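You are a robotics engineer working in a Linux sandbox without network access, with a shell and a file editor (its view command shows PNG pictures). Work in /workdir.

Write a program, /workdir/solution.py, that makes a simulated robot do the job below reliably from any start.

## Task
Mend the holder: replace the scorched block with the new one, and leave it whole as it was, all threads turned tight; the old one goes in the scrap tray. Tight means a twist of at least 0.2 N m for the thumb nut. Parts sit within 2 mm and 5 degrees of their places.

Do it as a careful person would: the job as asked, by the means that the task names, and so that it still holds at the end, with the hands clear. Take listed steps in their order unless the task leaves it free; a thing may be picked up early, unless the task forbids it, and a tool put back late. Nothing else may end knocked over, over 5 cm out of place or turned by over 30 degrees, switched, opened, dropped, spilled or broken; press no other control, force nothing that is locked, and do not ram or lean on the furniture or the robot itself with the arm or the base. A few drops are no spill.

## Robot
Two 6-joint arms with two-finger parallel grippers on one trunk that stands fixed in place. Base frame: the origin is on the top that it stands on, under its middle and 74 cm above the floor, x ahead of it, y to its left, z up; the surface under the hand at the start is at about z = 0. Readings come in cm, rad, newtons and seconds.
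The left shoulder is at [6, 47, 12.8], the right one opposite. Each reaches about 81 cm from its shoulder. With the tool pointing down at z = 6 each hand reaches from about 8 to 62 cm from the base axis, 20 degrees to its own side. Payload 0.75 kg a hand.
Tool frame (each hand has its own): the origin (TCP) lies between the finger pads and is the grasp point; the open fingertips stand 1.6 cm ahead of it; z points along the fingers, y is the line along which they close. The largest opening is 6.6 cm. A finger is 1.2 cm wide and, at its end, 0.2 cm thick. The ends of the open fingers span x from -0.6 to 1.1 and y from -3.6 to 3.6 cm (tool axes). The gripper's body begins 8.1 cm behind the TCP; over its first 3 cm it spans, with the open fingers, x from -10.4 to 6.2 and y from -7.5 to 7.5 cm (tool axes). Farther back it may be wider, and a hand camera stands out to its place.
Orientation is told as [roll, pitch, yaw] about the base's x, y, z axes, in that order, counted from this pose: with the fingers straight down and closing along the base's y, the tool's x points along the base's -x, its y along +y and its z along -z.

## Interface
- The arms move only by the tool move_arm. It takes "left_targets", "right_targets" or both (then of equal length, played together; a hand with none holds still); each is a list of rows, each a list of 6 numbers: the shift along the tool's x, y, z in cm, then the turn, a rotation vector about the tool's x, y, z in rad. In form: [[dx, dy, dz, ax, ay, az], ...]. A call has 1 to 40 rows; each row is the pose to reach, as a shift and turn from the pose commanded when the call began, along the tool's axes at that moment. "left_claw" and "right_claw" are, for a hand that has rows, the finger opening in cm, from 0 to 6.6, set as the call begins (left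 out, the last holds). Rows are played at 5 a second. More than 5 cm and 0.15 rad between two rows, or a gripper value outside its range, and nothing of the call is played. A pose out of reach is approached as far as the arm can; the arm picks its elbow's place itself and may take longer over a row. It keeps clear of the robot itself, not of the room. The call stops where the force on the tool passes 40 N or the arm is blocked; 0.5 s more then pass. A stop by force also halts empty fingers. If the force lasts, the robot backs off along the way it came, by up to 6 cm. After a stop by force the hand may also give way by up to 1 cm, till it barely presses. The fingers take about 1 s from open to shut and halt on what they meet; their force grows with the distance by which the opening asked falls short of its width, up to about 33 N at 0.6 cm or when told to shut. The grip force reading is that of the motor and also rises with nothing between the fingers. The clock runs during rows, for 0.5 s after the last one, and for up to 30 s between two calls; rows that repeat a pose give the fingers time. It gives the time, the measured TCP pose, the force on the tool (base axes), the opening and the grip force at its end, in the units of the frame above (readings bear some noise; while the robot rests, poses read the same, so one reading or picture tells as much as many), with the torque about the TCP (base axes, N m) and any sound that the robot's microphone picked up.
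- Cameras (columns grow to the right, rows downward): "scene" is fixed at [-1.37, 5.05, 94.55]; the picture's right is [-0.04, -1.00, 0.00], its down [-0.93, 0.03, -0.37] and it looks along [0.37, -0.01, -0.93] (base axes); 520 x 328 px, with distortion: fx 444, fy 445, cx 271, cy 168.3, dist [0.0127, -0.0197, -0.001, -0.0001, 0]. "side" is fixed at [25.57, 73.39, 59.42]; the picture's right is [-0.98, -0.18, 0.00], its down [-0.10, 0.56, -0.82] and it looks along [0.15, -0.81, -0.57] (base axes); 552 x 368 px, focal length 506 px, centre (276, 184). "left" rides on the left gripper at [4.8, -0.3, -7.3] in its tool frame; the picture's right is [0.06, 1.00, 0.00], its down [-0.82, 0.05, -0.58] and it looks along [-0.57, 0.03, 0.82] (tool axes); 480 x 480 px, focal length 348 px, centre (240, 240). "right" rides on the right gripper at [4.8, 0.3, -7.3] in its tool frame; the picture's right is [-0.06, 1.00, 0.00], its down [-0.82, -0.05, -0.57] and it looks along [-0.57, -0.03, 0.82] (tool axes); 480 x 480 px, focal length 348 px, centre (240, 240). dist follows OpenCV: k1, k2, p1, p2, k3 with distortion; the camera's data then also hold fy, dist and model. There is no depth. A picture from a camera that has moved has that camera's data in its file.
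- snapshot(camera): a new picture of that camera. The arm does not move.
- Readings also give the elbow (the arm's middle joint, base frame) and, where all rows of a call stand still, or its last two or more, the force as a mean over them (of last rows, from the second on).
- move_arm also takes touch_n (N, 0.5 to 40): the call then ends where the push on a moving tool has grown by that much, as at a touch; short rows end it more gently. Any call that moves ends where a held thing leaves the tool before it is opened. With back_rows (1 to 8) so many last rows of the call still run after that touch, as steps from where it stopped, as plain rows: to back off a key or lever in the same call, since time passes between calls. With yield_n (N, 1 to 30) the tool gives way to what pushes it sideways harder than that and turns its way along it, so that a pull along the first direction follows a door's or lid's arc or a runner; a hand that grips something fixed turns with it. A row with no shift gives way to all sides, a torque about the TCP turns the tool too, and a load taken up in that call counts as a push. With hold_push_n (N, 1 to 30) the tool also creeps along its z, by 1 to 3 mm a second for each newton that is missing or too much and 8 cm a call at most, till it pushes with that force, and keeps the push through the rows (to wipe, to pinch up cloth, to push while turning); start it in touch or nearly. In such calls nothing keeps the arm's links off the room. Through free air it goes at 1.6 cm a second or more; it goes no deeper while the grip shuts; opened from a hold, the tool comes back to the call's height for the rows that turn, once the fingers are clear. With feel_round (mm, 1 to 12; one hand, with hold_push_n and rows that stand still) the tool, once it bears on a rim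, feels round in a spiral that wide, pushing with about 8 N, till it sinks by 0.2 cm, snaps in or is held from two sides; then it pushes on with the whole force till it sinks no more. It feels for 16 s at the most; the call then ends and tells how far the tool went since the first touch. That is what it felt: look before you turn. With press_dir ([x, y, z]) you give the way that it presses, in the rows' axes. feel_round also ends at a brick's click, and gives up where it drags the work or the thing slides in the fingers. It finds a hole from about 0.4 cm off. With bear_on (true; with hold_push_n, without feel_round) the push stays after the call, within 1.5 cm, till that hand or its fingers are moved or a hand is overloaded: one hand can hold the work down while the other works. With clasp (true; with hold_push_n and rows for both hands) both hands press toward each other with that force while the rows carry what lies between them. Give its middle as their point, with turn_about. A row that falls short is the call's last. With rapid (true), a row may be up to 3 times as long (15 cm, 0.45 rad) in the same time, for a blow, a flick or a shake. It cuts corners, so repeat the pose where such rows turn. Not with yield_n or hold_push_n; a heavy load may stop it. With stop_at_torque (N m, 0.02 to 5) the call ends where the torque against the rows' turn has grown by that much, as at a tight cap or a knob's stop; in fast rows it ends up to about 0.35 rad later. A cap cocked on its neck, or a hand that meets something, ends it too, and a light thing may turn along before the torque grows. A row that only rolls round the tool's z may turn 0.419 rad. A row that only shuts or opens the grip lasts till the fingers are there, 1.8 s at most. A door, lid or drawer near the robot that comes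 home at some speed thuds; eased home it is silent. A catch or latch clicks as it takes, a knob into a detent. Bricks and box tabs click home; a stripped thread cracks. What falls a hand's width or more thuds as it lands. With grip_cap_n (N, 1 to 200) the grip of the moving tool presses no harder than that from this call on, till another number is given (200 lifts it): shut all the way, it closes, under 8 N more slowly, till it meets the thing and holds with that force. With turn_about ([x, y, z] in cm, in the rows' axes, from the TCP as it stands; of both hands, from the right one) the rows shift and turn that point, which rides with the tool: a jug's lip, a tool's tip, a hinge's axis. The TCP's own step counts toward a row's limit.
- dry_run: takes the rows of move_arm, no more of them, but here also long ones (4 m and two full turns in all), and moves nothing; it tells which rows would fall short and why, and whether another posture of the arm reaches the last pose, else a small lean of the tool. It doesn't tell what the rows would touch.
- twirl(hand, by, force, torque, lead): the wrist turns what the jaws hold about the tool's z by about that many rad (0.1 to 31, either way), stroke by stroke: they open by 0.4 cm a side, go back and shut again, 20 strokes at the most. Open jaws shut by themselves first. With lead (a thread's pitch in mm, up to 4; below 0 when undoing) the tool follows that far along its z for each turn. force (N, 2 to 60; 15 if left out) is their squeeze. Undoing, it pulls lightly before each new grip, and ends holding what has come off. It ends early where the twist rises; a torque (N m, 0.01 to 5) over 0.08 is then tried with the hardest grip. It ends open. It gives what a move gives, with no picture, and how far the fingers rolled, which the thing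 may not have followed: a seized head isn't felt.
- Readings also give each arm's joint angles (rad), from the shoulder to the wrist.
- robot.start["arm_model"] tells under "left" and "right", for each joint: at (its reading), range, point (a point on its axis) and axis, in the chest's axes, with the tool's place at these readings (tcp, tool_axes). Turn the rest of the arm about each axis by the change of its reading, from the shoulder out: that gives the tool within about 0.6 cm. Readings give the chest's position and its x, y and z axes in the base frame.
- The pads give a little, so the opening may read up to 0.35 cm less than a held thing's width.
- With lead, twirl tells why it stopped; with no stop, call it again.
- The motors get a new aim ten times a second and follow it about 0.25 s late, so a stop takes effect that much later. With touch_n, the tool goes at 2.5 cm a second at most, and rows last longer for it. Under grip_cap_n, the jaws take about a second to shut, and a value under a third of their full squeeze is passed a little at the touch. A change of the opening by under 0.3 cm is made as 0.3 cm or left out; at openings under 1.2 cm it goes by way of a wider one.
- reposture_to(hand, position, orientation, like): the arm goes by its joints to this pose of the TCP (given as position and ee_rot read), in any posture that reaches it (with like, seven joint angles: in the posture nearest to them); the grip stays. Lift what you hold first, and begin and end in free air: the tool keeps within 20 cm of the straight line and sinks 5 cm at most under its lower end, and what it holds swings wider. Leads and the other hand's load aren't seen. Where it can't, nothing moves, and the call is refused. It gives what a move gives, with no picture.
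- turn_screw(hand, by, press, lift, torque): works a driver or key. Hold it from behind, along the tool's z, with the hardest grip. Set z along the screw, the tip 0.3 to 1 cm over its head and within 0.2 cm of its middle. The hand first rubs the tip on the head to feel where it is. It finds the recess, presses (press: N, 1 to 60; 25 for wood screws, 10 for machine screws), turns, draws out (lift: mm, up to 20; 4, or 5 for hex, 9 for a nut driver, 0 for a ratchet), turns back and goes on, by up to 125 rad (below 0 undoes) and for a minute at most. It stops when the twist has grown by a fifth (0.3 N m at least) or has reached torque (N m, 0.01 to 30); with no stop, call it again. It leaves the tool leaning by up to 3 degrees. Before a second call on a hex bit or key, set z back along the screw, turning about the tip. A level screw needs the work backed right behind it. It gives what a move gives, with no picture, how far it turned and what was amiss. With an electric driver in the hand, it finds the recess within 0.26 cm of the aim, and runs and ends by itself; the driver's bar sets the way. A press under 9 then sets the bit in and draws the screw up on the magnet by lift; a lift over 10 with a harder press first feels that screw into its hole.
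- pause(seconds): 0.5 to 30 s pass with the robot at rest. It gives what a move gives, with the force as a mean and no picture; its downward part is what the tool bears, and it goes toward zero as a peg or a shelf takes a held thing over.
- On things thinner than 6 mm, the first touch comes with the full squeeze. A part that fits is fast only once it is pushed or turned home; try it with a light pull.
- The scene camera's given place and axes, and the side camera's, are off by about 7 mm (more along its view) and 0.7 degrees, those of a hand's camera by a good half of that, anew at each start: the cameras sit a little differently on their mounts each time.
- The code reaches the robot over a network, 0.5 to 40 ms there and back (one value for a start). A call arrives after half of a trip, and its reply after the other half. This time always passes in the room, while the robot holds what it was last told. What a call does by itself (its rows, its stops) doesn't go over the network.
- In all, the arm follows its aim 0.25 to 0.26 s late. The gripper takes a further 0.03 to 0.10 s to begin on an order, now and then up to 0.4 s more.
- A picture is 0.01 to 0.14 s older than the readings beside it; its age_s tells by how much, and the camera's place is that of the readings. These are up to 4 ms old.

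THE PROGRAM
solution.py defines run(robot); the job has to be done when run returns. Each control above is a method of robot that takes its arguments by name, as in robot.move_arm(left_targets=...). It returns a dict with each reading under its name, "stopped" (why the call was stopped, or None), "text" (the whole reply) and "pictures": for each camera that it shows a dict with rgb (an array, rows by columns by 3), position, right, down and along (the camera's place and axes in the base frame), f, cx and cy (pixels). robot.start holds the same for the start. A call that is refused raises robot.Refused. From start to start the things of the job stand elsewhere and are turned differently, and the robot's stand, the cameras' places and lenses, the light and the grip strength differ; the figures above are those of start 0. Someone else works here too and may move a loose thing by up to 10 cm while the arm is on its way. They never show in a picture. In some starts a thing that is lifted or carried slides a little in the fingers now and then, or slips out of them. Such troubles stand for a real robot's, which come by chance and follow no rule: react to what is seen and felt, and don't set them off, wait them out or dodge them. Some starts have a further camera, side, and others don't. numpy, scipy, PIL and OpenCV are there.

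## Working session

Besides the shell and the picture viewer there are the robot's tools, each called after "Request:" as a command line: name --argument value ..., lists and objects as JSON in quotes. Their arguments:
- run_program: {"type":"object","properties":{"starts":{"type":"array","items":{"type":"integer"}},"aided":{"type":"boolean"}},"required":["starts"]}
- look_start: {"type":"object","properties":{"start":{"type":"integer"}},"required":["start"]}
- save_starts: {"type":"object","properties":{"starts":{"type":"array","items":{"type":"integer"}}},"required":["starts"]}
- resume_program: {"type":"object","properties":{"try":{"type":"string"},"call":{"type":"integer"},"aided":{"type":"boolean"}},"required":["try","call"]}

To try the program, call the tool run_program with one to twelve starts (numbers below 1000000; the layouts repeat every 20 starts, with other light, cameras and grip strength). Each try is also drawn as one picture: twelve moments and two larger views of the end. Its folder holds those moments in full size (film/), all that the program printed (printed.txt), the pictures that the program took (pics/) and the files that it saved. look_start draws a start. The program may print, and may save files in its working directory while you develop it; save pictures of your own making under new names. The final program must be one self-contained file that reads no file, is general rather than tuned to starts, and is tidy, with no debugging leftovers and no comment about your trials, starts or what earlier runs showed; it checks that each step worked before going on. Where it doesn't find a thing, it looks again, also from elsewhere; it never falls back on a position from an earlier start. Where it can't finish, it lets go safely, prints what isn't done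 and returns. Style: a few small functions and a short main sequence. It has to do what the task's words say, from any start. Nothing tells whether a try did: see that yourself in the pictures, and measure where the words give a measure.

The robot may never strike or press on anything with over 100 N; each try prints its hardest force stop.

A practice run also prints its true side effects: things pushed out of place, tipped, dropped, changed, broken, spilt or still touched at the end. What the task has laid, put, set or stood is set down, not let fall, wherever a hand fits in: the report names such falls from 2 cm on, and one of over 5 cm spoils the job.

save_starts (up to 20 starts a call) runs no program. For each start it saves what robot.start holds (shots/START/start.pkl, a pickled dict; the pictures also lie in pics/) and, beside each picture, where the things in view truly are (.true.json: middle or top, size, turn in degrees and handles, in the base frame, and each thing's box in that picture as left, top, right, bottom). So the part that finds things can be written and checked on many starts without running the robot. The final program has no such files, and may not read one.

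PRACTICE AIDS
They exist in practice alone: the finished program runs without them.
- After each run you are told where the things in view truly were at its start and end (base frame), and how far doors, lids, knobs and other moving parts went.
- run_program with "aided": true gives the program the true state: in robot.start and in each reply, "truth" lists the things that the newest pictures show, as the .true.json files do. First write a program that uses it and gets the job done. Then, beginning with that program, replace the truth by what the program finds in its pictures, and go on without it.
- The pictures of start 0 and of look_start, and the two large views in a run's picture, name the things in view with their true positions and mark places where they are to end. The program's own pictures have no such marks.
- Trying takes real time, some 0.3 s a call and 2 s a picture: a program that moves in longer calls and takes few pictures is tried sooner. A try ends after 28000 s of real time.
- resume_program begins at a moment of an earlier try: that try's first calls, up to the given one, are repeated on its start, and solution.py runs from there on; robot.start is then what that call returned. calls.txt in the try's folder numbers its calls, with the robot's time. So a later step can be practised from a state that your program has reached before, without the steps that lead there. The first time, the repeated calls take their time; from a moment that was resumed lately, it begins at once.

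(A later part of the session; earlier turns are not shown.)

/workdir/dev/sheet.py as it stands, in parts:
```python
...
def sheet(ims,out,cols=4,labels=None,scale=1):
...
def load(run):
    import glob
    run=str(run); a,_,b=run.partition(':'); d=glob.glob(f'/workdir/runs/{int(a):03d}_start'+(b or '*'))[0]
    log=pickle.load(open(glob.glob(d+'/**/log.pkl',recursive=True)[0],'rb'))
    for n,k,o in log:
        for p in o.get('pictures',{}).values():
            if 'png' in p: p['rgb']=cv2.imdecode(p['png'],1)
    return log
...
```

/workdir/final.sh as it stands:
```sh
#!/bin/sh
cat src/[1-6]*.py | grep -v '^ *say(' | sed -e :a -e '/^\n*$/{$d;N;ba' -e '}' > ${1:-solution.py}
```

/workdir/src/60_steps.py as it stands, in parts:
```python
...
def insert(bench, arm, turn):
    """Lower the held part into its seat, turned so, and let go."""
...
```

```bash
cd /workdir && cat src/60_steps.py
```

```text
# ---------------------------------------------------------------- handling a part

def straddle(bench, part, *choices, leaning=False):
    """Put open fingers round a part, with an arm that also reaches a goal in the first list of choices that allows it.

    Gives the arm and the goal, or None if no arm does.
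    """
    arm = None
    for _ in range(5):
        chosen = next(filter(None, (bench.choose(part, goals, leaning) for goals in choices or [()])), None)
        if chosen is None:
            return None
        if chosen[0] is arm and norm(gap(part.place @ chosen[1], arm.tool())[3:]) < 0.8:
            close_in(bench, arm, part, chosen[1])
            return arm, chosen[2]
        arm = chosen[0]
        bench.travel(arm, backed(part.place @ chosen[1], 5), claw=6.6)
        refine(bench, arm, part)
    raise Trouble(f"the pictures disagree on how the {part.name} lies")


def close_in(bench, arm, part, grip):
    """Bring the open fingers to a grip, with a last look on the way."""
    bench.expect_free(arm, arm.go(backed(part.place @ grip, 2.5), claw=min(part.width(grip) + 1.2, 6.6)))
    refine(bench, arm, part)
    target = part.place @ grip
    if norm(gap(target, arm.tool())[3:]) > 0.5:
        raise Trouble(f"the {part.name} has turned")
    bench.expect_free(arm, arm.settle(backed(target, 2), (0.15, 0.15, 0.3)))
    if arm.settle(target, (0.06 if part.shape is NUT else 0.12, 0.12, 0.1)):
        arm.glide(arm.tool(), free=False)
        bench.expect_free(arm, norm(gap(target, arm.tool())[:3]) > 0.35)


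def scout(bench, part):
    """Look at a lying part from well above, with the hand that is best placed for it."""
    options = []
    for arm in bench.arms:
        lift = bench.headroom(arm)
        for yaw, ahead, lean in itertools.product(np.arange(-3, 4) * 0.6, (-1.5, 1.5), (0, 0.55, -0.55, 0.55j, -0.55j)):
            T = pose((*part.place[:2, 3], 1), (lean.real, lean.imag, 0)) @ spin(yaw) @ pose((ahead, 0, 8)) @ DOWN
            T, turned = raised(T, lift([raised(T, -3)])), abs(yaw - 1.2 * np.sin(2 * bench.setbacks))
            if arm.reaches(T, 0):
                cost = T[2, 3] + turned + ahead + 16 * abs(lean) + 0.2 * apart(T, pose(arm.pivots[1]))
                options.append((cost, arm, T))
    if not options:
        part.refute()
        raise Trouble(f"the {part.name} is out of reach")
    _, arm, T = min(options, key=lambda option: option[0])
    bench.travel(arm, T, claw=6.6)
    refine(bench, arm, part, anew=True)


def refine(bench, arm, part, anew=False):
    """Correct a part's place from the hand camera."""
    if part.seated:
        part.place = raised(bench.sight_holder(arm) @ part.seat, part.rise)
    elif not (bench.sight(arm, part, anew) or not anew and bench.sight(arm, part, True)):
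        part.refute()
        raise Trouble(f"the {part.name} is not where it was")


def grasp(arm, part):
    """Shut the fingers and check that the part is between them; gives the grip."""
    arm.jaws(0)
    grip = inv(part.place) @ arm.tool()
    if abs(arm.get("width") - part.width(grip)) > 0.4:
        if not part.seated:
            part.refute()
        raise Trouble(f"the fingers missed the {part.name}")
    return grip


def lift(bench, arm, part, grip, height=None):
    """Draw a grasped part straight up, by default until it is free."""
    height = height or 1.2 + part.depth * part.seated
    arm.part, arm.grip, start, seated = part, grip, arm.tool(), part.seated
    part.seated, part.place = False, None
    for dz in np.linspace(0, height, int(height / 1.2) + 2)[1:]:
        bench.expect_free(arm, arm.glide(raised(start, dz), pace=0.5, free=False, touch_n=25))
    if (arm.tool() - start)[2, 3] < 0.3 * height and arm.get("wrist_force")[2] < -8:
        part.seated = seated
        release(arm, start @ inv(grip))
        raise Trouble(f"the {part.name} is stuck")
    bench.look(arm)


def stand_up(bench, part):
    """Put a toppled part back on its foot. The hand leans one way to take it and the other way to set it down,
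    which gives most of a quarter turn; where there is no room for that, the part is first laid elsewhere."""
    for _ in range(4):
        if upright(part.place):
            return
        spots = bench.turning_spots(part)
        choices = [part.laid(spots, tilt) for tilt in np.radians([0, 15, 90, 105])]
        chosen = straddle(bench, part, *filter(None, choices), leaning=True)
        if chosen is None:
            raise Trouble(f"there is no room to take the toppled {part.name}")
        lift(bench, chosen[0], part, grasp(chosen[0], part))
        set_down(bench, *chosen)
        scout(bench, part)
    raise Trouble(f"the {part.name} does not stay upright")


def pick(bench, part, goals=()):
    """Pick a part up with an arm that reaches one of the goals; if need be, it is first moved to a better place."""
    for _ in range(3):
        if not part.seated:
            scout(bench, part)
            stand_up(bench, part)
        chosen = straddle(bench, part, goals)
        if chosen:
            lift(bench, chosen[0], part, grasp(chosen[0], part))
            return chosen
        arm, _ = straddle(bench, part) or straddle(bench, part, leaning=True) or (None, None)
        if arm is None:
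            break
        lift(bench, arm, part, grasp(arm, part))
        users = [user for user in bench.arms if any(user.reaches(goal @ grip) for goal in goals for grip in part.grips)]
        park(bench, arm, users[:1])
    raise Trouble(f"the {part.name} is out of reach")


def release(arm, place):
    """Stop pressing, let go of the held part, which stays at this place, and draw back."""
    part, arm.part = arm.part, None
    part.place = place
    arm.glide(arm.tool(), free=False)
    arm.jaws(part.width(arm.grip) + 1.2)
    arm.glide(raised(arm.tool(), 3))


def set_down(bench, arm, place, level=0.0):
    """Lower the held part until it stands, and let go."""
    part = arm.part
    bench.travel(arm, raised(place, 1.5) @ arm.grip)
    bench.look(arm)
    bench.expect_free(arm, arm.settle(raised(place, 0.6) @ arm.grip, (0.2, 0.2, 0.3)))
    arm.glide(raised(place, -1.2) @ arm.grip, pace=0.25, free=False, touch_n=4)
    bench.expect_free(arm, None)
    if (arm.tool() @ inv(arm.grip))[2, 3] > place[2, 3] + 0.8:
        bench.taboo.append(place)
        raise Trouble(f"something lies where the {part.name} was to go")
    part.level = level
    release(arm, part.resting(arm.tool() @ inv(arm.grip), level))


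def park(bench, arm, users=()):
    set_down(bench, arm, bench.free_spot(arm, users))


def aside(attempt):
    """Offsets of the aim that spiral outward from try to try."""
    return pose(0.1 * attempt ** 0.5 * np.array([np.cos(2.4 * attempt), np.sin(2.4 * attempt), 0]))


def press(bench, arm, target):
    """Lower the held part toward a tool pose, stirring it under a push where it sticks; gives the height left."""
    left = (arm.tool() - target)[2, 3]
    for _ in range(7):
        before = left
        arm.glide(raised(target, max(left - 0.8, -0.3)), pace=0.3, free=False)
        if (arm.tool() - target)[2, 3] > max(before - 0.45, 0.15):
            arm.bear(target, 9)
            arm.stir()
        bench.expect_free(arm, None)
        left = (arm.tool() - target)[2, 3]
        say('press', round(left, 2), mmdeg(gap(target, arm.tool())), arm.get('wrist_force'))
        if left < 0.15 or before - left < 0.15:
            break
    return left


def insert(bench, arm, turn):
    """Lower the held part into its seat, turned so, and let go."""
    part = arm.part
    bench.travel(arm, raised(bench.holder @ part.seat @ turn, part.depth + 1.3) @ arm.grip)
    for attempt in range(6):
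        seat = bench.sight_holder(arm) @ part.seat @ turn
        target = aside(attempt) @ seat @ arm.grip
        bench.expect_free(arm, arm.settle(raised(target, part.depth + 0.4), (0.06, 0.06, 0.2)))
        if press(bench, arm, target) < 0.45:
            part.seated = True
            return release(arm, seat)
        arm.glide(raised(target, part.depth + 0.8), pace=0.5, free=False)
    raise Trouble(f"the {part.name} does not go onto its seat")


# ---------------------------------------------------------------- turning a nut

STROKE, TIGHT, WRIST_FRICTION = 5.2, 0.2, 0.05
LEAD = PITCH * STROKE / 2 / np.pi


def turn(arm, nut, angle, **options):
    """One stroke with a new grip; positive angles screw on. Tells whether the nut resisted."""
    arm.jaws(3.6)
    arm.roll(-angle / 2 - arm.wrist())
    target = nut.place @ nut.grips[0]
    arm.settle(target @ spin(heading(inv(target) @ arm.tool())), (0.08, 0.12, 0.12), tries=4)
    grasp(arm, nut)
    stopped = arm.roll(angle, PITCH * angle / 2 / np.pi, **options)
    if stopped and "torque" not in stopped:
        raise Trouble("the fingers lost a thumb nut while turning it")
    step = np.clip(nut.rise - PITCH * angle / 2 / np.pi, 0, nut.depth) - nut.rise
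    nut.place, nut.rise = raised(nut.place, step), nut.rise + step
    say('turn', angle, round(nut.rise, 2), arm.get('wrist_torque')[2], arm.get('grip_force'), truth_near(arm, nut))
    return bool(stopped) or arm.get("wrist_torque")[2] > 0.15


def held_fast(arm):
    """Pull lightly at the grasped nut; a nut that is on its thread does not follow."""
    start = arm.tool()
    arm.glide(raised(start, 0.7), pace=0.35, free=False)
    fast = (arm.tool() - start)[2, 3] + 0.03 * arm.get("wrist_force")[2] < 0.15
    say('pull', round((arm.tool() - start)[2, 3], 2), arm.get('wrist_force'))
    if fast:
        arm.glide(start, free=False)
    return fast


def start_thread(bench, nut):
    """Bring a lying nut onto its stud and turn it until the thread holds it."""
    arm, _ = pick(bench, nut, [bench.holder @ nut.seat @ turn for turn in nut.turns])
    above = raised(bench.holder @ nut.seat, nut.depth + 2)
    bench.travel(arm, above @ spin(heading(arm.tool() @ inv(arm.grip))) @ arm.grip)
    for attempt in range(5):
        bench.expect_free(arm, arm.roll(-STROKE / 2 - arm.wrist()))
        seat, held = bench.sight_holder(arm) @ nut.seat, inv(arm.grip)
        say('grip', held[:3, 3], np.degrees(held[:2, 2]))
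        if norm(held[:2, 2]) > 0.12 or norm(held[:3, 3] - (0, 0, 2.1)) > 0.55:
            raise Trouble("a thumb nut sits askew in the fingers")
        target = aside(attempt) @ seat @ spin(heading(inv(seat) @ arm.tool() @ DOWN)) @ DOWN @ pose(-held[:3, 3])
        bench.expect_free(arm, arm.settle(raised(target, nut.depth + 0.35), (0.05, 0.05, 0.2)))
        arm.glide(raised(target, nut.depth - 0.25), pace=0.25, free=False)
        arm.bear(target, 9)
        say('down', mmdeg(gap(target, arm.tool())), arm.get('wrist_force'), truth_near(arm, nut))
        bench.expect_free(arm, arm.roll(STROKE, LEAD))
        if held_fast(arm):
            arm.part, nut.seated, nut.rise = None, True, nut.depth - LEAD
            nut.place = raised(seat, nut.rise)
            return arm
        arm.glide(raised(arm.tool(), 0.4), free=False)
    raise Trouble("a thumb nut does not catch its thread")


# ---------------------------------------------------------------- steps of the job

def locate(bench):
    bench.holder = bench.find_holder()
    for part in (*bench.nuts, bench.nest, bench.old):
        part.place, part.seated = bench.holder @ part.seat, True


def calibrate(bench, arm):
    """Fit the fingers, then the holder from several sides, leaning the tool where it is far."""
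    bench.survey()
    arm.forget()
    fingers, good, axis = 0, 0, np.cross(bench.holder[:3, 3] - arm.pivots[1], (0, 0, 1))
    views = [(-2, 2, 11, 0, 0), (0, 9, 9, -1.5, 0), (3, 3, 9, -2.8, 0), (-1, 0, 6.5, 0, 0), (0, 3, 10, 0, 0.45)]
    for x, y, z, yaw, tilt in views:
        view = pose((x, y * arm.outward, z), (0, 0, yaw * arm.outward)) @ pitch(tilt) @ DOWN
        leaned = [nudged(raised(bench.holder, 3), np.r_[0, 0, 0, axis / norm(axis) * lean]) @ view
                  for lean in np.arange(0, 0.7, 0.1)]
        target = next((T for T in leaned if arm.reaches(T, 3)), None)
        if target is not None:
            bench.travel(arm, target, claw=6.6)
            fingers += fingers < 2 and arm.learn_mount()
            good += arm.learn_from(bench.holder_shape(), bench.holder)
    if good < 3 or not fingers:
        raise Trouble(f"the {arm.side} hand camera does not find the holder")


def reach_nut(bench, nut):
    chosen = straddle(bench, nut)
    if chosen is None:
        raise Trouble("a thumb nut is out of reach")
    return chosen[0]


def unscrew(bench, nut):
    bench.survey(nut)
    if nut.seated:
        arm = reach_nut(bench, nut)
        for _ in range(12):
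            turn(arm, nut, -STROKE)
            if nut.rise > nut.depth - 2.5 * LEAD and not held_fast(arm):
                lift(bench, arm, nut, nut.grips[0], 0.7)
                return park(bench, arm)
        raise Trouble("a thumb nut does not come off")
    clear_away(bench, nut)


def clear_away(bench, part):
    """Move a part that is on the holder to the table."""
    bench.survey(part)
    if part.seated or part.level > 1:
        park(bench, pick(bench, part)[0])


def in_tray(bench):
    return (np.abs((inv(bench.tray.place) @ bench.old.place)[:2, 3]) < TRAY.size[:2] / 2 - 1).all()


def scrap(bench):
    """Put the scorched block into the tray."""
    block, tray = bench.old, bench.tray
    bench.survey(block, tray)
    if not in_tray(bench):
        arm, goal = pick(bench, block, [raised(tray.place @ turn, TRAY_FLOOR) for turn in spins(4)])
        bench.travel(arm, raised(goal, 5) @ arm.grip)
        inside = inv(tray.place) @ goal
        refine(bench, arm, tray)
        set_down(bench, arm, levelled(tray.place @ inside, TRAY_FLOOR), TRAY_FLOOR)
        bench.survey(block, tray)
    if not in_tray(bench):
        raise Trouble("the scorched block is not in the tray")


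def fit(bench, part):
    """Put the new block or the nest onto its seat."""
    bench.survey(part)
    arm, goal = pick(bench, part, [bench.holder @ part.seat @ turn for turn in part.turns])
    insert(bench, arm, inv(bench.holder @ part.seat) @ goal)
    if not bench.sits(arm, part):
        raise Trouble(f"the {part.name} does not sit in its place")


def tighten(arm, nut):
    """Short strokes at the hardest grip; long ones would let the fingers walk off the stopped nut."""
    twists = []
    while len(twists) < 2 or len(twists) < 5 and max(twists) < 1.7 * TIGHT:
        if not turn(arm, nut, 0.45) and twists and max(twists) < TIGHT:
            break
        twists.append(arm.get("wrist_torque")[2])
    return max(twists) > TIGHT + WRIST_FRICTION


def screw_on(bench, nut):
    bench.survey(nut)
    arm = reach_nut(bench, nut) if nut.seated else start_thread(bench, nut)
    tight = any(turn(arm, nut, STROKE, stop_at_torque=0.12) and tighten(arm, nut) for _ in range(12))
    arm.jaws(3.6)
    arm.glide(raised(arm.tool(), 3))
    if not (tight and bench.sits(arm, nut)):
        raise Trouble("a thumb nut is not down tight")


def inspect(bench):
    bench.find_holder()
    scrap(bench)


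def let_go(bench):
    """Set down what the hands hold, open them and take them out of the way."""
    for arm in bench.arms:
        for _ in range(3):
            try:
                if arm.part:
                    park(bench, arm)
            except Trouble as trouble:
                print("While setting down:", trouble)
        if arm.part:
            arm.glide(raised(arm.tool(), -arm.tool()[2, 3]), pace=0.5, free=False, touch_n=4)
            release(arm, arm.tool() @ inv(arm.grip))
        elif arm.tool()[2, 3] < 10:
            arm.glide(arm.tool(), free=False)
            arm.jaws(max(arm.get("width") + 1, 3.6))
            arm.glide(raised(arm.tool(), 3))


def withdraw(bench):
    let_go(bench)
    for arm in bench.arms:
        bench.rest(arm)


def attempt(bench, step, *things):
    """Do a step, starting it afresh after trouble; tells whether it worked."""
    for count in range(10):
        bench.setbacks = count
        try:
            if count:
                let_go(bench)
            step(bench, *things)
            return True
        except Exception as trouble:
            print("Trouble:", trouble)
    return False


def run(robot):
    bench = Bench(robot)
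    steps = [("find the holder", locate),
             ("calibrate the arms", calibrate, *bench.arms),
             ("take off the thumb nuts", unscrew, *bench.nuts),
             ("take off the nest", clear_away, bench.nest),
             ("scrap the scorched block", scrap),
             ("fit the new block", fit, bench.new),
             ("fit the nest", fit, bench.nest),
             ("screw the thumb nuts on tight", screw_on, *bench.nuts),
             ("check the result", inspect)]
    while steps:
        _, step, *things = steps[0]
        if not all([attempt(bench, step, thing) for thing in things] or [attempt(bench, step)]):
            break
        steps.pop(0)
    attempt(bench, withdraw)
    print("Not done: " + "; ".join(step[0] for step in steps) if steps else "The holder is mended.")
```

```bash
cd /workdir && sed -n 58,115p src/50_bench.py; cat dev/foot.py dev/drop2.py dev/ed.py; ls dev runs | head -120
```

```text
                 for turn in spins(4) for angle in np.radians(np.arange(7.5, 360, 15)) for short in (1.0, 1.6)]
        return [g for g in grips if not self.shape.holds(carried(g, hand_points(self.width(g) + 0.4))).any()]

    def resting(self, T, level):
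        """The pose like T at which the part rests at this level."""
        return levelled(T, level) if upright(T) else raised(T, level - carried(T, self.shape.hull)[:, 2].min())

    def laid(self, spots, tilt):
        """Poses at which the part lies low on the table at these spots, tipped to either side by this angle."""
        poses = [self.resting(spot @ pitch(angle) @ turn, 0)
                 for spot in spots for angle in {tilt, -tilt} for turn in spins(4)]
        return [T for T in poses if carried(T, self.shape.hull)[:, 2].max() < 6]

    def lies(self):
        """The ways in which the part may lie or lean after a fall; a block's other way up is left to match()."""
        place = pose(carried(self.place, self.shape.middle)) @ spin(heading(self.place @ spin(np.pi / 2)) - np.pi / 2)
        turns, most = {BLOCK: (spins(4)[:2], 90), NEST: (spins(2), 180), NUT: (spins(1), 180),
                       TRAY: (spins(1), 0)}[self.shape]
        return [place @ inv(turn) @ pitch(angle) @ turn @ pose(-self.shape.middle)
                for turn in turns for angle in np.radians(np.arange(0, most + 1, 22.5))]

    def spot(self, view, camera, T, level):
        """Roughly where the picture shows the part, if it rests at this level and is tipped like T."""
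        step = 360 if self.shape is NUT and abs(T[2, 2]) > 0.98 else 6
        angles = np.radians(range(-15, 16, 3) if self.shape in (NEST, TRAY) else range(0, 360, step))
        about, top, eye = pose(carried(T, self.shape.middle)), self.shape.size * (0, 0, 0.8), camera[:3, 3]
        guesses = [inv(camera) @ about @ spin(angle) @ inv(about) @ self.resting(T, level) for angle in angles]
        slid, guess = (camera @ U for U in view.search(self.shape, guesses, 70)[0])
        ray = carried(slid, top) - eye
        return pose(eye + ray * (carried(guess, top)[2] - eye[2]) / ray[2] - carried(guess, top)) @ guess

    def match(self, view, camera, T, level):
        """Fit the part where it is spotted. Gives a rank, the share of edges that match and the pose."""
        guess = self.spot(view, camera, T, level)
        leaning, axes = np.abs(guess[2, :3]).max() < 0.98, np.kron(np.eye(2), guess[:3, :3])
        tilt = 10 if leaning else 0.5 if upright(guess) else 2
        seen, _, match = view.fit(self.shape, inv(camera) @ guess, axes.T @ doubt(0.5, 0.5, 0.3, tilt, tilt, 5) @ axes)
        match *= view.share(view.masks[self.colour], self.shape, seen) > 0.25
        pins = 0.0
        if self.shape is BLOCK:
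            mask = view.masks["brass" if self.colour == "white" else "black"]
            up = (inv(camera) @ self.place)[:3, 2]
            pins, seen = max(((1.5 * min(view.share(mask, PINS, U), 0.2) + 0.02 * U[:3, 2] @ up, U)
                              for U in (seen, seen @ pose(2 * BLOCK.middle) @ DOWN)), key=lambda way: way[0])
        return match + pins - 0.12 * leaning + 0.03 * (camera @ seen)[2, 2], match, camera @ seen


class Bench:
    """Both arms, and where everything is believed to be."""

    def __init__(self, robot):
        self.robot, self.arms = robot, [Arm(robot, "left"), Arm(robot, "right")]
        self.holder, self.plan, self.taboo, self.setbacks = None, None, [], 0
        self.nuts = [Part("thumb nut", NUT, "brass", 8, (0, y, 3.8), STUD_TOP - 3.8, 2.0, 8) for y in STUDS]
        self.nest = Part("nest", NEST, "blue", 1, (0, 0, 2.4), STUD_TOP - 2.4, 3.4, 2)
        self.old = Part("scorched block", BLOCK, "brown", 2, (0, 0, 1.4), 1.0, 3.0, 4)
        self.new = Part("new block", BLOCK, "white", 2, (0, 0, 1.4), 1.0, 3.0, 4)
        self.tray = Part("scrap tray", TRAY, "red", 2)

# ======== development only
import pickle, sys, time, traceback, functools
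np.set_printoptions(precision=2, suppress=True, linewidth=170)
class Log:
    def __init__(s, robot):
        s.r=robot; s.start=robot.start; s.Refused=robot.Refused; s.log=[('start',{},robot.start)]; s.notes=[]; s.text=[]
    def __getattr__(s,name):
        f=getattr(s.r,name)
        def g(**k):
            o=f(**k); s.log.append((name,k,o))
            if o.get('stopped'): say('STOP',o['stopped'].split(';')[0].replace('stopped in ','').replace('the force on the tool changed by as much as was asked','touch'))
            snd=[l for l in o.get('text','').split('\n') if 'sound' in l.lower() or 'heard' in l.lower()]
            if snd: say('SOUND',snd[0][:100])
            return o
        return g
    def save(s):
        for n,k,o in s.log:
            for p in o.get('pictures',{}).values():
                if 'rgb' in p: p['png']=cv2.imencode('.png',p.pop('rgb'))[1]
        pickle.dump(s.log,open('log.pkl','wb')); pickle.dump(s.notes,open('notes.pkl','wb')); open('trace.txt','w').write('\n'.join(s.text)+'\n')
LOG=None
def say(*a): LOG.text.append(' '.join(map(str,('[%d]'%(len(LOG.log)-1),)+a)))
def mmdeg(v): return np.r_[v[:3]*10,np.degrees(v[3:])].round(1)
def true_things(name):
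    for n,k,o in LOG.log[::-1]:
        if 'truth' in o and o.get('pictures'):
            return [(t['centre'],t['yaw'],t['tilt']) for t in o['truth'] if t['name']==name and 'centre' in t]
    return []
def truth_near(arm,part):
    if 'truth' not in LOG.start: return ''
    arm.picture(); T=arm.tool()
    return [x for x in true_things('thumb nut') if np.hypot(x[0][0]-T[0,3],x[0][1]-T[1,3])<4]
QUIET=[]
_find=View.find
def _find2(s,shape,guess,*a):
    out=_find(s,shape,guess,*a); say(' find',type(shape).__name__,round(out[2],2),mmdeg(twist(inv(guess)@out[0]))); return out
View.find=_find2
_look=Bench.look
def _look2(s,arm):
    QUIET.append(1)
    try: return _look(s,arm)
    finally: QUIET.pop()
Bench.look=_look2
_pm=Part.match; RANKS=[]
def _pm2(s,view,camera,T,level):
    QUIET.append(1)
    try: out=_pm(s,view,camera,T,level)
    finally: QUIET.pop()
    RANKS.append(out+(camera,level)); return out
Part.match=_pm2
_sight0=Bench.sight
def _sight1(s,arm,part,anew):
    RANKS.clear(); t=time.process_time(); before=part.place; ok=_sight0(s,arm,part,anew); RANKS.sort(key=lambda f:-f[0]); b=RANKS[0]
    tilt=lambda f: round(np.degrees(np.arccos(np.clip(f[2][2,2],-1,1)))); other=[f for f in RANKS if abs(tilt(f)-tilt(b))>15][:1]
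    say(' sight',part.name,*['%.2f %.2f tilt %d |'%(f[0],f[1],tilt(f)) for f in [b]+other],carried(b[2],part.shape.middle),'cpu %.0f'%(time.process_time()-t))
    LOG.notes.append(('sight',len(LOG.log)-1,View(list(LOG.log[-1][2]['pictures'].values())[0]).outline(part.shape,inv(b[3])@b[2])[1],b[0],b[3],before,part.name)); return ok
Bench.sight=_sight1
_fit=View.fit
def _fit2(s,shape,guess,d,*a,**k):
    out=_fit(s,shape,guess,d,*a,**k)
    name={id(NUT):'nut',id(NEST):'nest',id(BLOCK):'block',id(TRAY):'tray'}.get(id(shape),type(shape).__name__)
    LOG.notes.append(('fit',len(LOG.log)-1,s.outline(shape,out[0])[1],out[2],out[0],guess,name))
    if not a and 'start' not in k and not QUIET: say(' fit',name,round(out[2],2),mmdeg(twist(inv(guess)@out[0])))
    return out
View.fit=_fit2
_share=View.share
def _share2(s,*a):
    out=_share(s,*a); (QUIET or say(' share',round(out,2))); return out
View.share=_share2
def _traced(f):
    @functools.wraps(f)
    def g(*a,**k):
        say('>',f.__name__,*[getattr(x,'name',None) or getattr(x,'side',None) for x in a if isinstance(x,(Part,Arm))])
        try: return f(*a,**k)
        except Trouble as t:
            if not getattr(t,'told',0): say('TROUBLE',t); print('[%d]'%(len(LOG.log)-1),end=' '); t.told=1
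            raise
        except Exception as t:
            if not getattr(t,'told',0): say('ERROR',traceback.format_exc()); print('ERROR',traceback.format_exc()[-300:]); t.told=1
            raise
    return g
for _n in 'calibrate straddle pick set_down insert unscrew screw_on scrap fit clear_away inspect let_go start_thread stand_up scout'.split():
    if _n in globals(): globals()[_n]=_traced(globals()[_n])
Bench.survey=_traced(Bench.survey)
_run=run
def run(robot):
    global LOG
    LOG=Log(robot)
    try: _run(LOG)
    except Trouble: pass
    except Exception: say(traceback.format_exc()); print(traceback.format_exc()[-400:])
    finally: LOG.save()

# ======== development only: open the fingers at random while a part is carried
RNG=None; DROPS=[]
_play=Arm.play
def _play2(s,rows,claw=None,**o):
    global RNG
    RNG=RNG or np.random.default_rng(int(abs(LOG.start['left_position'][0]*100+LOG.start['right_position'][1]*1e4+LOG.start['pictures']['scene']['position'][0]*1e5)))
    rows=np.array(rows,float)
    if s.part and claw is None and norm(rows[-1,:3])>0.5 and DROPS.count(s.part)<2 and (s.tool()@inv(s.grip))[2,3]>0.8:
        near=apart(s.tool(),BENCH[0].holder)<10
        hit=np.flatnonzero(RNG.random(len(rows))<(0.035 if near else 0.008))
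        if len(hit):
            DROPS.append(s.part); _play(s,rows[:hit[0]+1],**o); s.jaws(s.get('width')+1.2); say('DROP',s.part.name,(inv(BENCH[0].holder)@s.tool()@inv(s.grip))[:3,3])
            part=s.part; part.last,part.place,s.part=s.tool()@inv(s.grip),None,None
            raise Trouble('dropped '+part.name)
    return _play(s,rows,claw,**o)
Arm.play=_play2
BENCH=[]; _init=Bench.__init__
def _init2(s,r): _init(s,r); BENCH.append(s)
Bench.__init__=_init2
_sight=Bench.sight
def _sight2(s,arm,part,anew):
    ok=_sight(s,arm,part,anew)
    if ok and (not upright(part.place) or part.level>0.45) or not ok:
        T=[t for t in LOG.log[-1][2].get('truth',[]) if 'centre' in t and np.hypot(*(np.array(t['centre'][:2])-part.place[:2,3]))<4]
        say('  true',[(t['centre'],t['tilt']) for t in T])
    return ok
Bench.sight=_sight2
def sub(path,a,b,cnt=1):
    path='/workdir/'+path; s=open(path).read(); assert a in s,(path,a); open(path,'w').write(s.replace(a,b,cnt))
def between(path,a,b,new):
    path='/workdir/'+path; s=open(path).read(); i=s.index(a); j=s.index(b,i+1) if b else len(s); open(path,'w').write(s[:i]+new+s[j:])
H,SH,V,M,A,B,ST=['src/'+n for n in '10_head.py 20_shapes.py 30_vision.py 35_map.py 40_arm.py 50_bench.py 60_steps.py'.split()]
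dev:
base.py
best.py
blk.py
cal.py
cal1.pkl
cal1.py
cal2.py
calls.py
cast.py
col1.py
cream.py
cream2.py
droop.py
drop.py
drop2.py
e1.py
e2.py
e3.py
e4.py
e5.py
e6.py
ed.py
fallen.py
fing.py
fits.py
foot.py
fric.py
fric2.py
fric3.py
fric4.py
fric5.py
geo0.py
geo1.py
geo2.py
geo3.py
geo4.py
geo5.py
geo6.py
held.py
lag.py
lean.py
map1.py
map2.py
map3.py
map4.py
pics.py
pins.py
pins2.py
probe.py
settles.py
sheet.py
stiff.py
summ.py
t.sh
z.py

runs:
002_start0
003_start0
004_start0
005_start10
005_start12
005_start18
005_start7
006_start0
007_start1
007_start2
007_start3
008_start0
009_start20
009_start21
009_start22
009_start23
009_start24
009_start25
009_start26
009_start27
009_start28
009_start29
010_start20
010_start27
010_start30
011_start20
011_start27
011_start30
012_start27
013_start27
014_start27
015_start27
016_start31
016_start32
016_start33
016_start34
016_start35
016_start36
016_start37
016_start38
017_start24
017_start26
017_start29
017_start31
017_start33
017_start36
017_start37
017_start39
018_start24
018_start31
018_start40
018_start41
018_start42
018_start43
018_start45
018_start47
018_start48
018_start50
018_start54
018_start58
019_start40
020_start31
```

```bash
cd /workdir && cp -r src src_v5 && ./final.sh && cat dev/cast.py dev/pics.py dev/t.sh dev/calls.py; ls runs | grep 027
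```

```text
import sys,glob; sys.path.insert(0,'/workdir/dev'); sys.path.insert(0,'/workdir')
from sheet import *
np.set_printoptions(precision=2,suppress=True,linewidth=200)
log=load('27:12')
print([ {k:v for k,v in t.items()} for t in log[244][2]['truth'] if 'scorched' in t['name']])
ims=[];lab=[]
for i,(n,k,o) in enumerate(log):
    if n=='snapshot' and k['camera']=='right': ims.append(o['pictures']['right']['rgb']); lab.append(i)
sheet(ims[::2][:16],'/workdir/view/a.png',8,lab[::2],0.4)
import sys; sys.path.insert(0,'/workdir/dev')
from fits import *
ims=[];lab=[]
for arg in sys.argv[1:]:   # RUN:START/lo-hi or /call,call : pictures with the sight fit
    run,calls=arg.split('/'); log=load(run); N=notes(run)
    cs=range(int(calls.split('-')[0]),int(calls.split('-')[1])+1) if '-' in calls else map(int,calls.split(','))
    for c in cs:
        P=log[c][2].get('pictures',{})
        if log[c][0]!='snapshot' or 'scene' in P: continue
        rgb=list(P.values())[0]['rgb'].copy(); F=[n for n in N if n[1]==c]
        if F:
            n=max(F,key=lambda n:(n[0]=="sight",n[3])); m=np.median(n[2],0); x,y=np.clip(np.int32(m)-100,0,280)
            rgb=cv2.resize(rgb[y:y+200,x:x+200],None,fx=1.6,fy=1.6,interpolation=cv2.INTER_CUBIC)
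            for p in (n[2]+0.5-(x,y))*1.6: cv2.circle(rgb,tuple(np.int32(p).tolist()),1,(255,0,255),-1)
        else: rgb=cv2.resize(rgb,(320,320),interpolation=cv2.INTER_AREA)
        ims.append(rgb); lab.append('%s %d'%(run.split(':')[1],c))
sheet(ims,'/workdir/view/a.png',min(5,len(ims)),lab)
#!/bin/sh
awk -v a=$2 -v b=$3 '{n=substr($1,2)+0} n>=a&&n<=b' /workdir/runs/$1/trace.txt | cut -c1-130
import sys; sys.path.insert(0,'/workdir/dev')
from sheet import *
np.set_printoptions(precision=2,suppress=True,linewidth=200)
log=load(sys.argv[1])
for i in range(int(sys.argv[2]),min(len(log),int(sys.argv[3])+1)):
    n,k,o=log[i]
    if n=='snapshot': print(i,'snap',k['camera']); continue
    s=k.get('hand') or ('left' if 'left_targets' in k else 'right'); r=k.get(s+'_targets',[[0]*6])
    opt={a.replace(s+'_',''):b for a,b in k.items() if 'targets' not in a and a!='hand'}
    print(i,s[0],len(r),np.array(r[-1]),opt or '','P',o[s+'_position'],'j6',o[s+'_joint angles'][6],'F',o[s+'_wrist_force'],'Tz',o[s+'_wrist_torque'][2],'w',o[s+'_width'],(o['stopped'] or '')[11:60])
027_start0
027_start1
027_start10
027_start12
027_start18
027_start2
027_start3
027_start7
```

View /workdir/view/a.png

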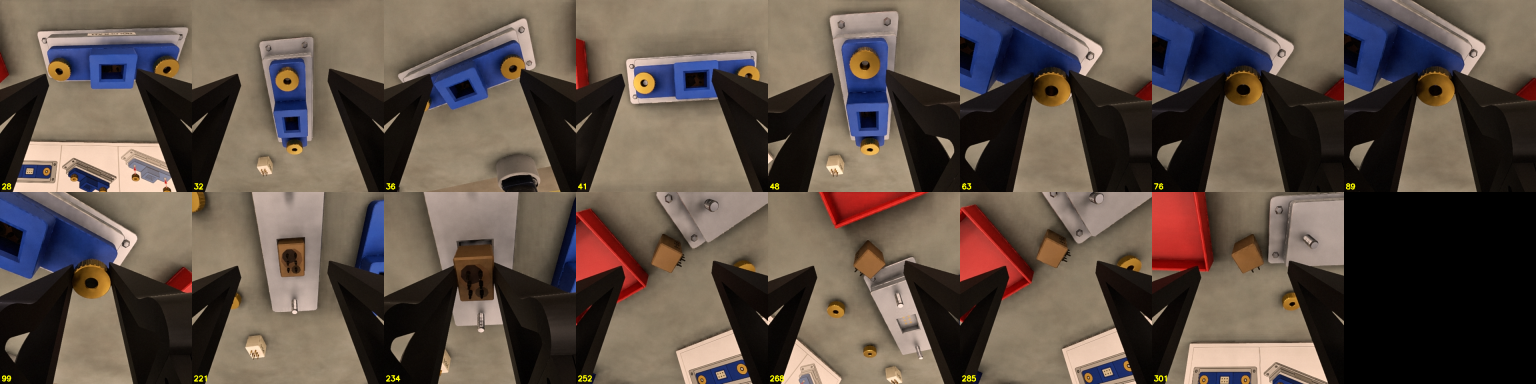

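```bash
cd /workdir && cat dev/sheet.py dev/fits.py | head -50; cat > dev/cast2.py <<'E'
import sys,glob,pickle; sys.path.insert(0,'/workdir/dev'); sys.path.insert(0,'/workdir')
import numpy as np, cv2
np.set_printoptions(precision=2,suppress=True,linewidth=200)
for d in sorted(glob.glob('/workdir/runs/02[4-7]_start*')):
    log=pickle.load(open(d+'/log.pkl','rb')); out={}
    for i,(n,k,o) in enumerate(log):
        if n!='snapshot': continue
        p=o['pictures'][k['camera']]; rgb=cv2.imdecode(p['png'],1)[::4,::4]
        logs=np.log(rgb.astype(np.float32)+8); r=[]
        for th in (0.25,0.45):
            t=(np.ptp(rgb,axis=2)<th*rgb.max(2))&(rgb.max(2)>50); m=np.median(logs[t],0); r.append([m.mean(),m[0]-m[1],m[1]-m[2]])
        out.setdefault(k['camera'],[]).append(r)
    s=d[-11:]
    for c,r in sorted(out.items()):
        r=np.array(r); med=np.median(r[:,1],0)
        s+=' | %s %s bad %d/%d of %d'%(c[0],med,*[(np.abs(r[:,j]-med)>(0.25,0.06,0.06)).any(1).sum() for j in (0,1)],len(r))
    print(s)
E
python3 dev/cast2.py
```

```text
import sys,pickle,numpy as np,cv2
def sheet(ims,out,cols=4,labels=None,scale=1):
    h=max(i.shape[0] for i in ims); w=max(i.shape[1] for i in ims)
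    rows=-(-len(ims)//cols); g=np.zeros((rows*h,cols*w,3),np.uint8)
    for k,i in enumerate(ims):
        i=np.ascontiguousarray(i).copy()
        if labels: cv2.putText(i,str(labels[k]),(4,i.shape[0]-8),0,0.6,(255,255,0),2)
        g[k//cols*h:k//cols*h+i.shape[0],k%cols*w:k%cols*w+i.shape[1]]=i
    if scale!=1: g=cv2.resize(g,None,fx=scale,fy=scale,interpolation=cv2.INTER_AREA if scale<1 else cv2.INTER_CUBIC)
    cv2.imwrite(out,g[...,::-1])
def load(run):
    import glob
    run=str(run); a,_,b=run.partition(':'); d=glob.glob(f'/workdir/runs/{int(a):03d}_start'+(b or '*'))[0]
    log=pickle.load(open(glob.glob(d+'/**/log.pkl',recursive=True)[0],'rb'))
    for n,k,o in log:
        for p in o.get('pictures',{}).values():
            if 'png' in p: p['rgb']=cv2.imdecode(p['png'],1)
    return log
if __name__=='__main__':
    log=load(sys.argv[1]); lo=int(sys.argv[2]) if len(sys.argv)>2 else 1; hi=int(sys.argv[3]) if len(sys.argv)>3 else 9999
    cols=int(sys.argv[4]) if len(sys.argv)>4 else 4; sc=float(sys.argv[5]) if len(sys.argv)>5 else 1
    ims=[];lab=[]
    for i,(n,k,o) in enumerate(log):
        if lo<=i<=hi:
            for c,p in o.get('pictures',{}).items(): ims.append(p['rgb']); lab.append(f'{i} {c}')
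    sheet(ims,'/workdir/view/a.png',cols,lab,sc)
import sys,glob; sys.path.insert(0,'/workdir/dev')
from sheet import *
def notes(run):
    a,_,b=run.partition(':'); return pickle.load(open(glob.glob(f'/workdir/runs/{int(a):03d}_start'+(b or '*'))[0]+'/notes.pkl','rb'))
def overlay(rgb,px,size=300,pad=15):
    px=px[(px>-30).all(1)&(px<510).all(1)]
    lo,hi=(px.min(0)-pad,px.max(0)+pad) if len(px) else (np.zeros(2),np.full(2,480)); k=size/max(hi-lo)
    im=cv2.warpAffine(rgb,np.array([[k,0,-lo[0]*k],[0,k,-lo[1]*k]]),(size,size),flags=cv2.INTER_CUBIC if k>1 else cv2.INTER_AREA)
    for q in np.int32(np.round((px-lo)*k)): im[max(q[1],0):max(q[1]+2,0),max(q[0],0):max(q[0]+2,0)]=(255,0,0) if rgb[...,0].mean()<1.3*rgb[...,1].mean() else (0,255,0)
    return im
if __name__=='__main__':
    ims=[];lab=[]
    for arg in sys.argv[1:]:   # RUN:START/call,call[/name]
        run,calls,*name=arg.split('/'); log=load(run); N=notes(run)
        for c in map(int,calls.split(',')):
            rgb=list(log[c][2]['pictures'].values())[0]['rgb']; F=[n for n in N if n[0]=='fit' and n[1]==c and (not name or n[6]==name[0])]
            if not F or name==['raw']: ims.append(cv2.resize(rgb,(300,300),interpolation=cv2.INTER_AREA)); lab.append(c)
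            for n in F[-2:]: ims.append(overlay(rgb,n[2])); lab.append('%d %.2f'%(c,n[3]))
    sheet(ims,'/workdir/view/a.png',min(4,len(ims)),lab)
024_start60 | l [ 4.86 -0.01  0.1 ] bad 0/0 of 61 | r [ 4.81 -0.02  0.11] bad 0/0 of 13 | s [ 4.86 -0.02  0.08] bad 0/0 of 17
024_start61 | l [ 5.02 -0.09  0.02] bad 0/2 of 36 | r [ 4.9  -0.06  0.03] bad 0/0 of 22 | s [ 4.97 -0.07  0.02] bad 0/0 of 16
024_start62 | l [ 4.83 -0.06  0.09] bad 0/0 of 56 | r [ 4.78 -0.03  0.1 ] bad 1/1 of 43 | s [ 4.86 -0.06  0.08] bad 0/0 of 18
024_start63 | l [ 4.87 -0.04  0.04] bad 0/0 of 62 | r [ 5.12 -0.07  0.02] bad 0/0 of 7 | s [ 5.07 -0.04  0.02] bad 0/0 of 17
024_start64 | l [ 5.03 -0.05  0.08] bad 1/1 of 52 | r [ 4.94 -0.07  0.07] bad 0/0 of 12 | s [ 5.13 -0.07  0.06] bad 0/0 of 14
024_start65 | l [ 4.84 -0.02  0.09] bad 0/0 of 35 | r [ 4.84 -0.03  0.09] bad 0/0 of 24 | s [ 4.95 -0.05  0.09] bad 0/0 of 14
024_start66 | l [ 4.9  -0.02  0.03] bad 0/0 of 47 | r [ 4.85 -0.06  0.07] bad 0/0 of 18 | s [ 4.94 -0.04  0.04] bad 0/0 of 15
024_start67 | l [5.02 0.02 0.08] bad 0/0 of 29 | r [4.96 0.   0.09] bad 0/0 of 33 | s [ 5.   -0.02  0.06] bad 0/0 of 15
024_start68 | l [ 4.8  -0.04  0.05] bad 1/1 of 55 | r [ 4.81 -0.04  0.07] bad 0/0 of 13 | s [ 4.88 -0.05  0.08] bad 0/0 of 15
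024_start69 | l [ 5.01 -0.03  0.05] bad 0/0 of 51 | r [ 5.03 -0.04  0.06] bad 0/0 of 14 | s [ 5.01 -0.03  0.02] bad 0/0 of 15
024_start70 | l [ 5.09 -0.03  0.06] bad 0/0 of 25 | r [ 4.96 -0.03  0.06] bad 0/0 of 52 | s [ 5.04 -0.06  0.03] bad 0/0 of 20
024_start71 | l [ 4.83 -0.07  0.09] bad 1/2 of 38 | r [ 4.75 -0.05  0.08] bad 0/0 of 23 | s [ 4.75 -0.05  0.1 ] bad 0/0 of 15
025_start72 | l [ 4.85 -0.03  0.06] bad 1/1 of 44 | r [ 4.85 -0.06  0.06] bad 0/0 of 16 | s [ 5.06 -0.03  0.06] bad 0/0 of 15
025_start73 | l [ 4.75 -0.01  0.05] bad 0/0 of 55 | r [4.9  0.   0.04] bad 0/0 of 7 | s [ 4.73 -0.04  0.04] bad 0/0 of 15
025_start74 | l [5.02 0.02 0.07] bad 0/0 of 55 | r [ 4.97 -0.03  0.04] bad 0/0 of 13 | s [ 5.08 -0.01  0.05] bad 0/0 of 15
025_start75 | l [ 4.96 -0.03  0.06] bad 0/0 of 51 | r [ 5.12 -0.05  0.05] bad 0/0 of 13 | s [ 4.96 -0.04  0.06] bad 0/0 of 14
025_start76 | l [ 4.87 -0.1  -0.01] bad 1/1 of 66 | r [ 4.79 -0.06  0.01] bad 0/0 of 33 | s [ 4.87 -0.05  0.05] bad 0/0 of 19
025_start77 | l [ 4.89 -0.06  0.05] bad 0/1 of 54 | r [5.06 0.01 0.08] bad 0/0 of 13 | s [ 5.04 -0.03  0.08] bad 0/0 of 15
025_start78 | l [ 4.95 -0.04  0.03] bad 0/0 of 37 | r [ 4.67 -0.02  0.04] bad 0/0 of 24 | s [ 4.75 -0.03  0.02] bad 0/0 of 14
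025_start79 | l [ 5.   -0.03  0.04] bad 0/0 of 36 | r [ 5.02 -0.08  0.01] bad 0/0 of 23 | s [ 4.97 -0.03  0.04] bad 0/0 of 14
025_start80 | l [ 4.86 -0.08  0.05] bad 0/0 of 51 | r [ 4.71 -0.03  0.1 ] bad 0/0 of 13 | s [ 4.86 -0.05  0.05] bad 0/0 of 14
025_start81 | l [ 4.85 -0.02  0.1 ] bad 0/0 of 36 | r [4.83 0.01 0.13] bad 0/0 of 23 | s [ 4.79 -0.02  0.13] bad 0/0 of 14
025_start82 | l [ 4.77 -0.06  0.06] bad 0/1 of 40 | r [ 4.69 -0.04  0.07] bad 0/0 of 23 | s [ 4.87 -0.05  0.08] bad 0/0 of 15
025_start83 | l [ 4.81 -0.06  0.07] bad 0/0 of 52 | r [ 4.96 -0.02  0.06] bad 0/0 of 7 | s [ 4.9  -0.02  0.07] bad 0/0 of 14
026_start72 | l [ 4.86 -0.03  0.06] bad 2/2 of 36 | r [ 4.85 -0.06  0.06] bad 0/0 of 27 | s [ 5.06 -0.03  0.06] bad 0/0 of 16
026_start84 | l [ 5.04 -0.03  0.08] bad 0/0 of 55 | r [4.94 0.03 0.12] bad 0/0 of 13 | s [ 5.11 -0.02  0.12] bad 0/0 of 15
026_start85 | l [ 4.86 -0.05  0.04] bad 0/0 of 39 | r [ 4.94 -0.04  0.05] bad 0/0 of 23 | s [ 4.98 -0.05  0.04] bad 0/0 of 15
026_start86 | l [ 5.   -0.04  0.07] bad 1/1 of 40 | r [ 4.91 -0.07  0.05] bad 0/0 of 19 | s [ 4.91 -0.07  0.06] bad 0/0 of 14
026_start87 | l [ 5.03 -0.03  0.04] bad 0/0 of 18 | r [ 5.1  -0.03  0.06] bad 0/0 of 61 | s [ 5.05 -0.04  0.02] bad 0/0 of 18
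026_start88 | l [ 4.84 -0.01  0.09] bad 0/0 of 51 | r [4.85 0.02 0.09] bad 0/0 of 13 | s [ 4.87 -0.02  0.07] bad 0/0 of 14
026_start89 | l [ 4.81 -0.05  0.06] bad 0/0 of 53 | r [ 5.09 -0.05  0.08] bad 0/0 of 13 | s [ 4.85 -0.03  0.06] bad 0/0 of 14
026_start90 | l [4.87 0.06 0.13] bad 0/0 of 35 | r [ 4.79 -0.01  0.1 ] bad 0/0 of 38 | s [ 4.86 -0.05  0.07] bad 0/0 of 17
026_start91 | l [ 5.09 -0.07  0.06] bad 0/0 of 29 | r [ 5.26 -0.08  0.04] bad 0/4 of 36 | s [ 4.97 -0.1   0.03] bad 0/0 of 15
026_start92 | l [ 5.07 -0.05  0.04] bad 1/1 of 36 | r [ 5.04 -0.04  0.05] bad 0/0 of 23 | s [ 4.99 -0.05  0.04] bad 0/0 of 14
026_start93 | l [ 4.95 -0.08 -0.01] bad 0/0 of 52 | r [ 4.93 -0.06  0.  ] bad 0/0 of 7 | s [ 4.75 -0.05 -0.01] bad 0/0 of 14
026_start94 | l [ 4.75 -0.07  0.07] bad 0/0 of 51 | r [ 4.85 -0.04  0.09] bad 0/0 of 13 | s [ 4.9  -0.05  0.06] bad 0/0 of 14
/027_start0 | l [ 4.87 -0.04  0.07] bad 0/0 of 66 | r [ 4.88 -0.03  0.05] bad 0/0 of 13 | s [ 5.05 -0.05  0.03] bad 0/0 of 29
/027_start1 | l [ 4.81 -0.03  0.1 ] bad 2/2 of 100 | r [ 4.94 -0.05  0.08] bad 0/0 of 38 | s [ 4.85 -0.01  0.1 ] bad 0/0 of 23
027_start10 | l [ 4.98 -0.06 -0.01] bad 0/0 of 89 | r [ 4.87 -0.02  0.03] bad 0/0 of 54 | s [ 4.78 -0.04  0.02] bad 0/0 of 24
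027_start12 | l [4.88 0.01 0.13] bad 0/0 of 22 | r [4.86 0.11 0.17] bad 28/0 of 30 | s [4.88 0.04 0.14] bad 0/0 of 16
027_start18 | l [4.96 0.01 0.1 ] bad 0/0 of 32 | r [4.98 0.   0.1 ] bad 1/1 of 51 | s [4.98 0.02 0.1 ] bad 0/0 of 24
/027_start2 | l [ 4.84 -0.04  0.06] bad 0/0 of 97 | r [ 4.8  -0.06  0.05] bad 1/1 of 55 | s [ 4.87 -0.04  0.02] bad 0/0 of 28
/027_start3 | l [ 4.84 -0.02  0.02] bad 4/0 of 46 | r [ 4.85 -0.08 -0.01] bad 0/0 of 7 | s [ 4.78 -0.03  0.04] bad 0/0 of 23
/027_start7 | l [ 5.08 -0.04  0.05] bad 3/3 of 53 | r [ 4.97 -0.07  0.03] bad 0/0 of 28 | s [ 4.93 -0.07  0.04] bad 0/0 of 20
```

```bash
cd /workdir && cat > dev/cast3.py <<'E'
import sys,glob,pickle; sys.path.insert(0,'/workdir/dev'); sys.path.insert(0,'/workdir')
import numpy as np, cv2
from sheet import sheet
np.set_printoptions(precision=2,suppress=True,linewidth=200)
def ref(rgb,th=0.45):
    logs=np.log(rgb.astype(np.float32)+8); t=(np.ptp(rgb,axis=2)<th*rgb.max(2))&(rgb.max(2)>50); return np.median(logs[t],0)
def mode(rgb):
    logs=np.log(rgb[::2,::2].reshape(-1,3)+8.0); light=logs.mean(1); tint=(logs[:,0]-logs[:,1])+1j*(logs[:,1]-logs[:,2])
    ok=(light>4.3)&(light<5.4)&(np.abs(tint-(-0.02+0.07j))<0.25)
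    t=np.median(tint[ok].real)+1j*np.median(tint[ok].imag)
    return np.median(logs[ok&(np.abs(tint-t)<0.1)],0)
f=lambda m:[m.mean(),m[0]-m[1],m[1]-m[2]]
ims=[];lab=[];tot=np.zeros(3); sd=[]
for d in sorted(glob.glob('/workdir/runs/02[4-7]_start*')):
    log=pickle.load(open(d+'/log.pkl','rb')); out={}
    for i,(n,k,o) in enumerate(log):
        if n!='snapshot' or k['camera']=='scene': continue
        p=o['pictures'][k['camera']]; rgb=cv2.imdecode(p['png'],1)[::2,::2]
        out.setdefault(k['camera'],[]).append((i,rgb,[f(ref(rgb,0.25)),f(ref(rgb)),f(mode(rgb))]))
    for c,L in out.items():
        r=np.array([l[2] for l in L]); med=np.median(r[:,2],0); s0=f(ref(cv2.imdecode(log[0][2]['pictures'][c]['png'],1))); sd.append(s0-med)
        bad=(np.abs(r-med)>(0.2,0.06,0.06)).any(2); tot+=bad.sum(0)
        for l,b,x in zip(L,bad,r):
            if b[2]: ims.append(l[1]); lab.append('%.2f %.2f %.2f'%tuple(x[2]-med))
print(tot,np.abs(sd).max(0),np.std(sd,0),len(ims))
sheet(ims[:24],'/workdir/view/a.png',8,lab,0.7)
E
python3 dev/cast3.py
```

```text
[90. 64. 42.] [0.26 0.04 0.03] [0.07 0.01 0.01] 42
```

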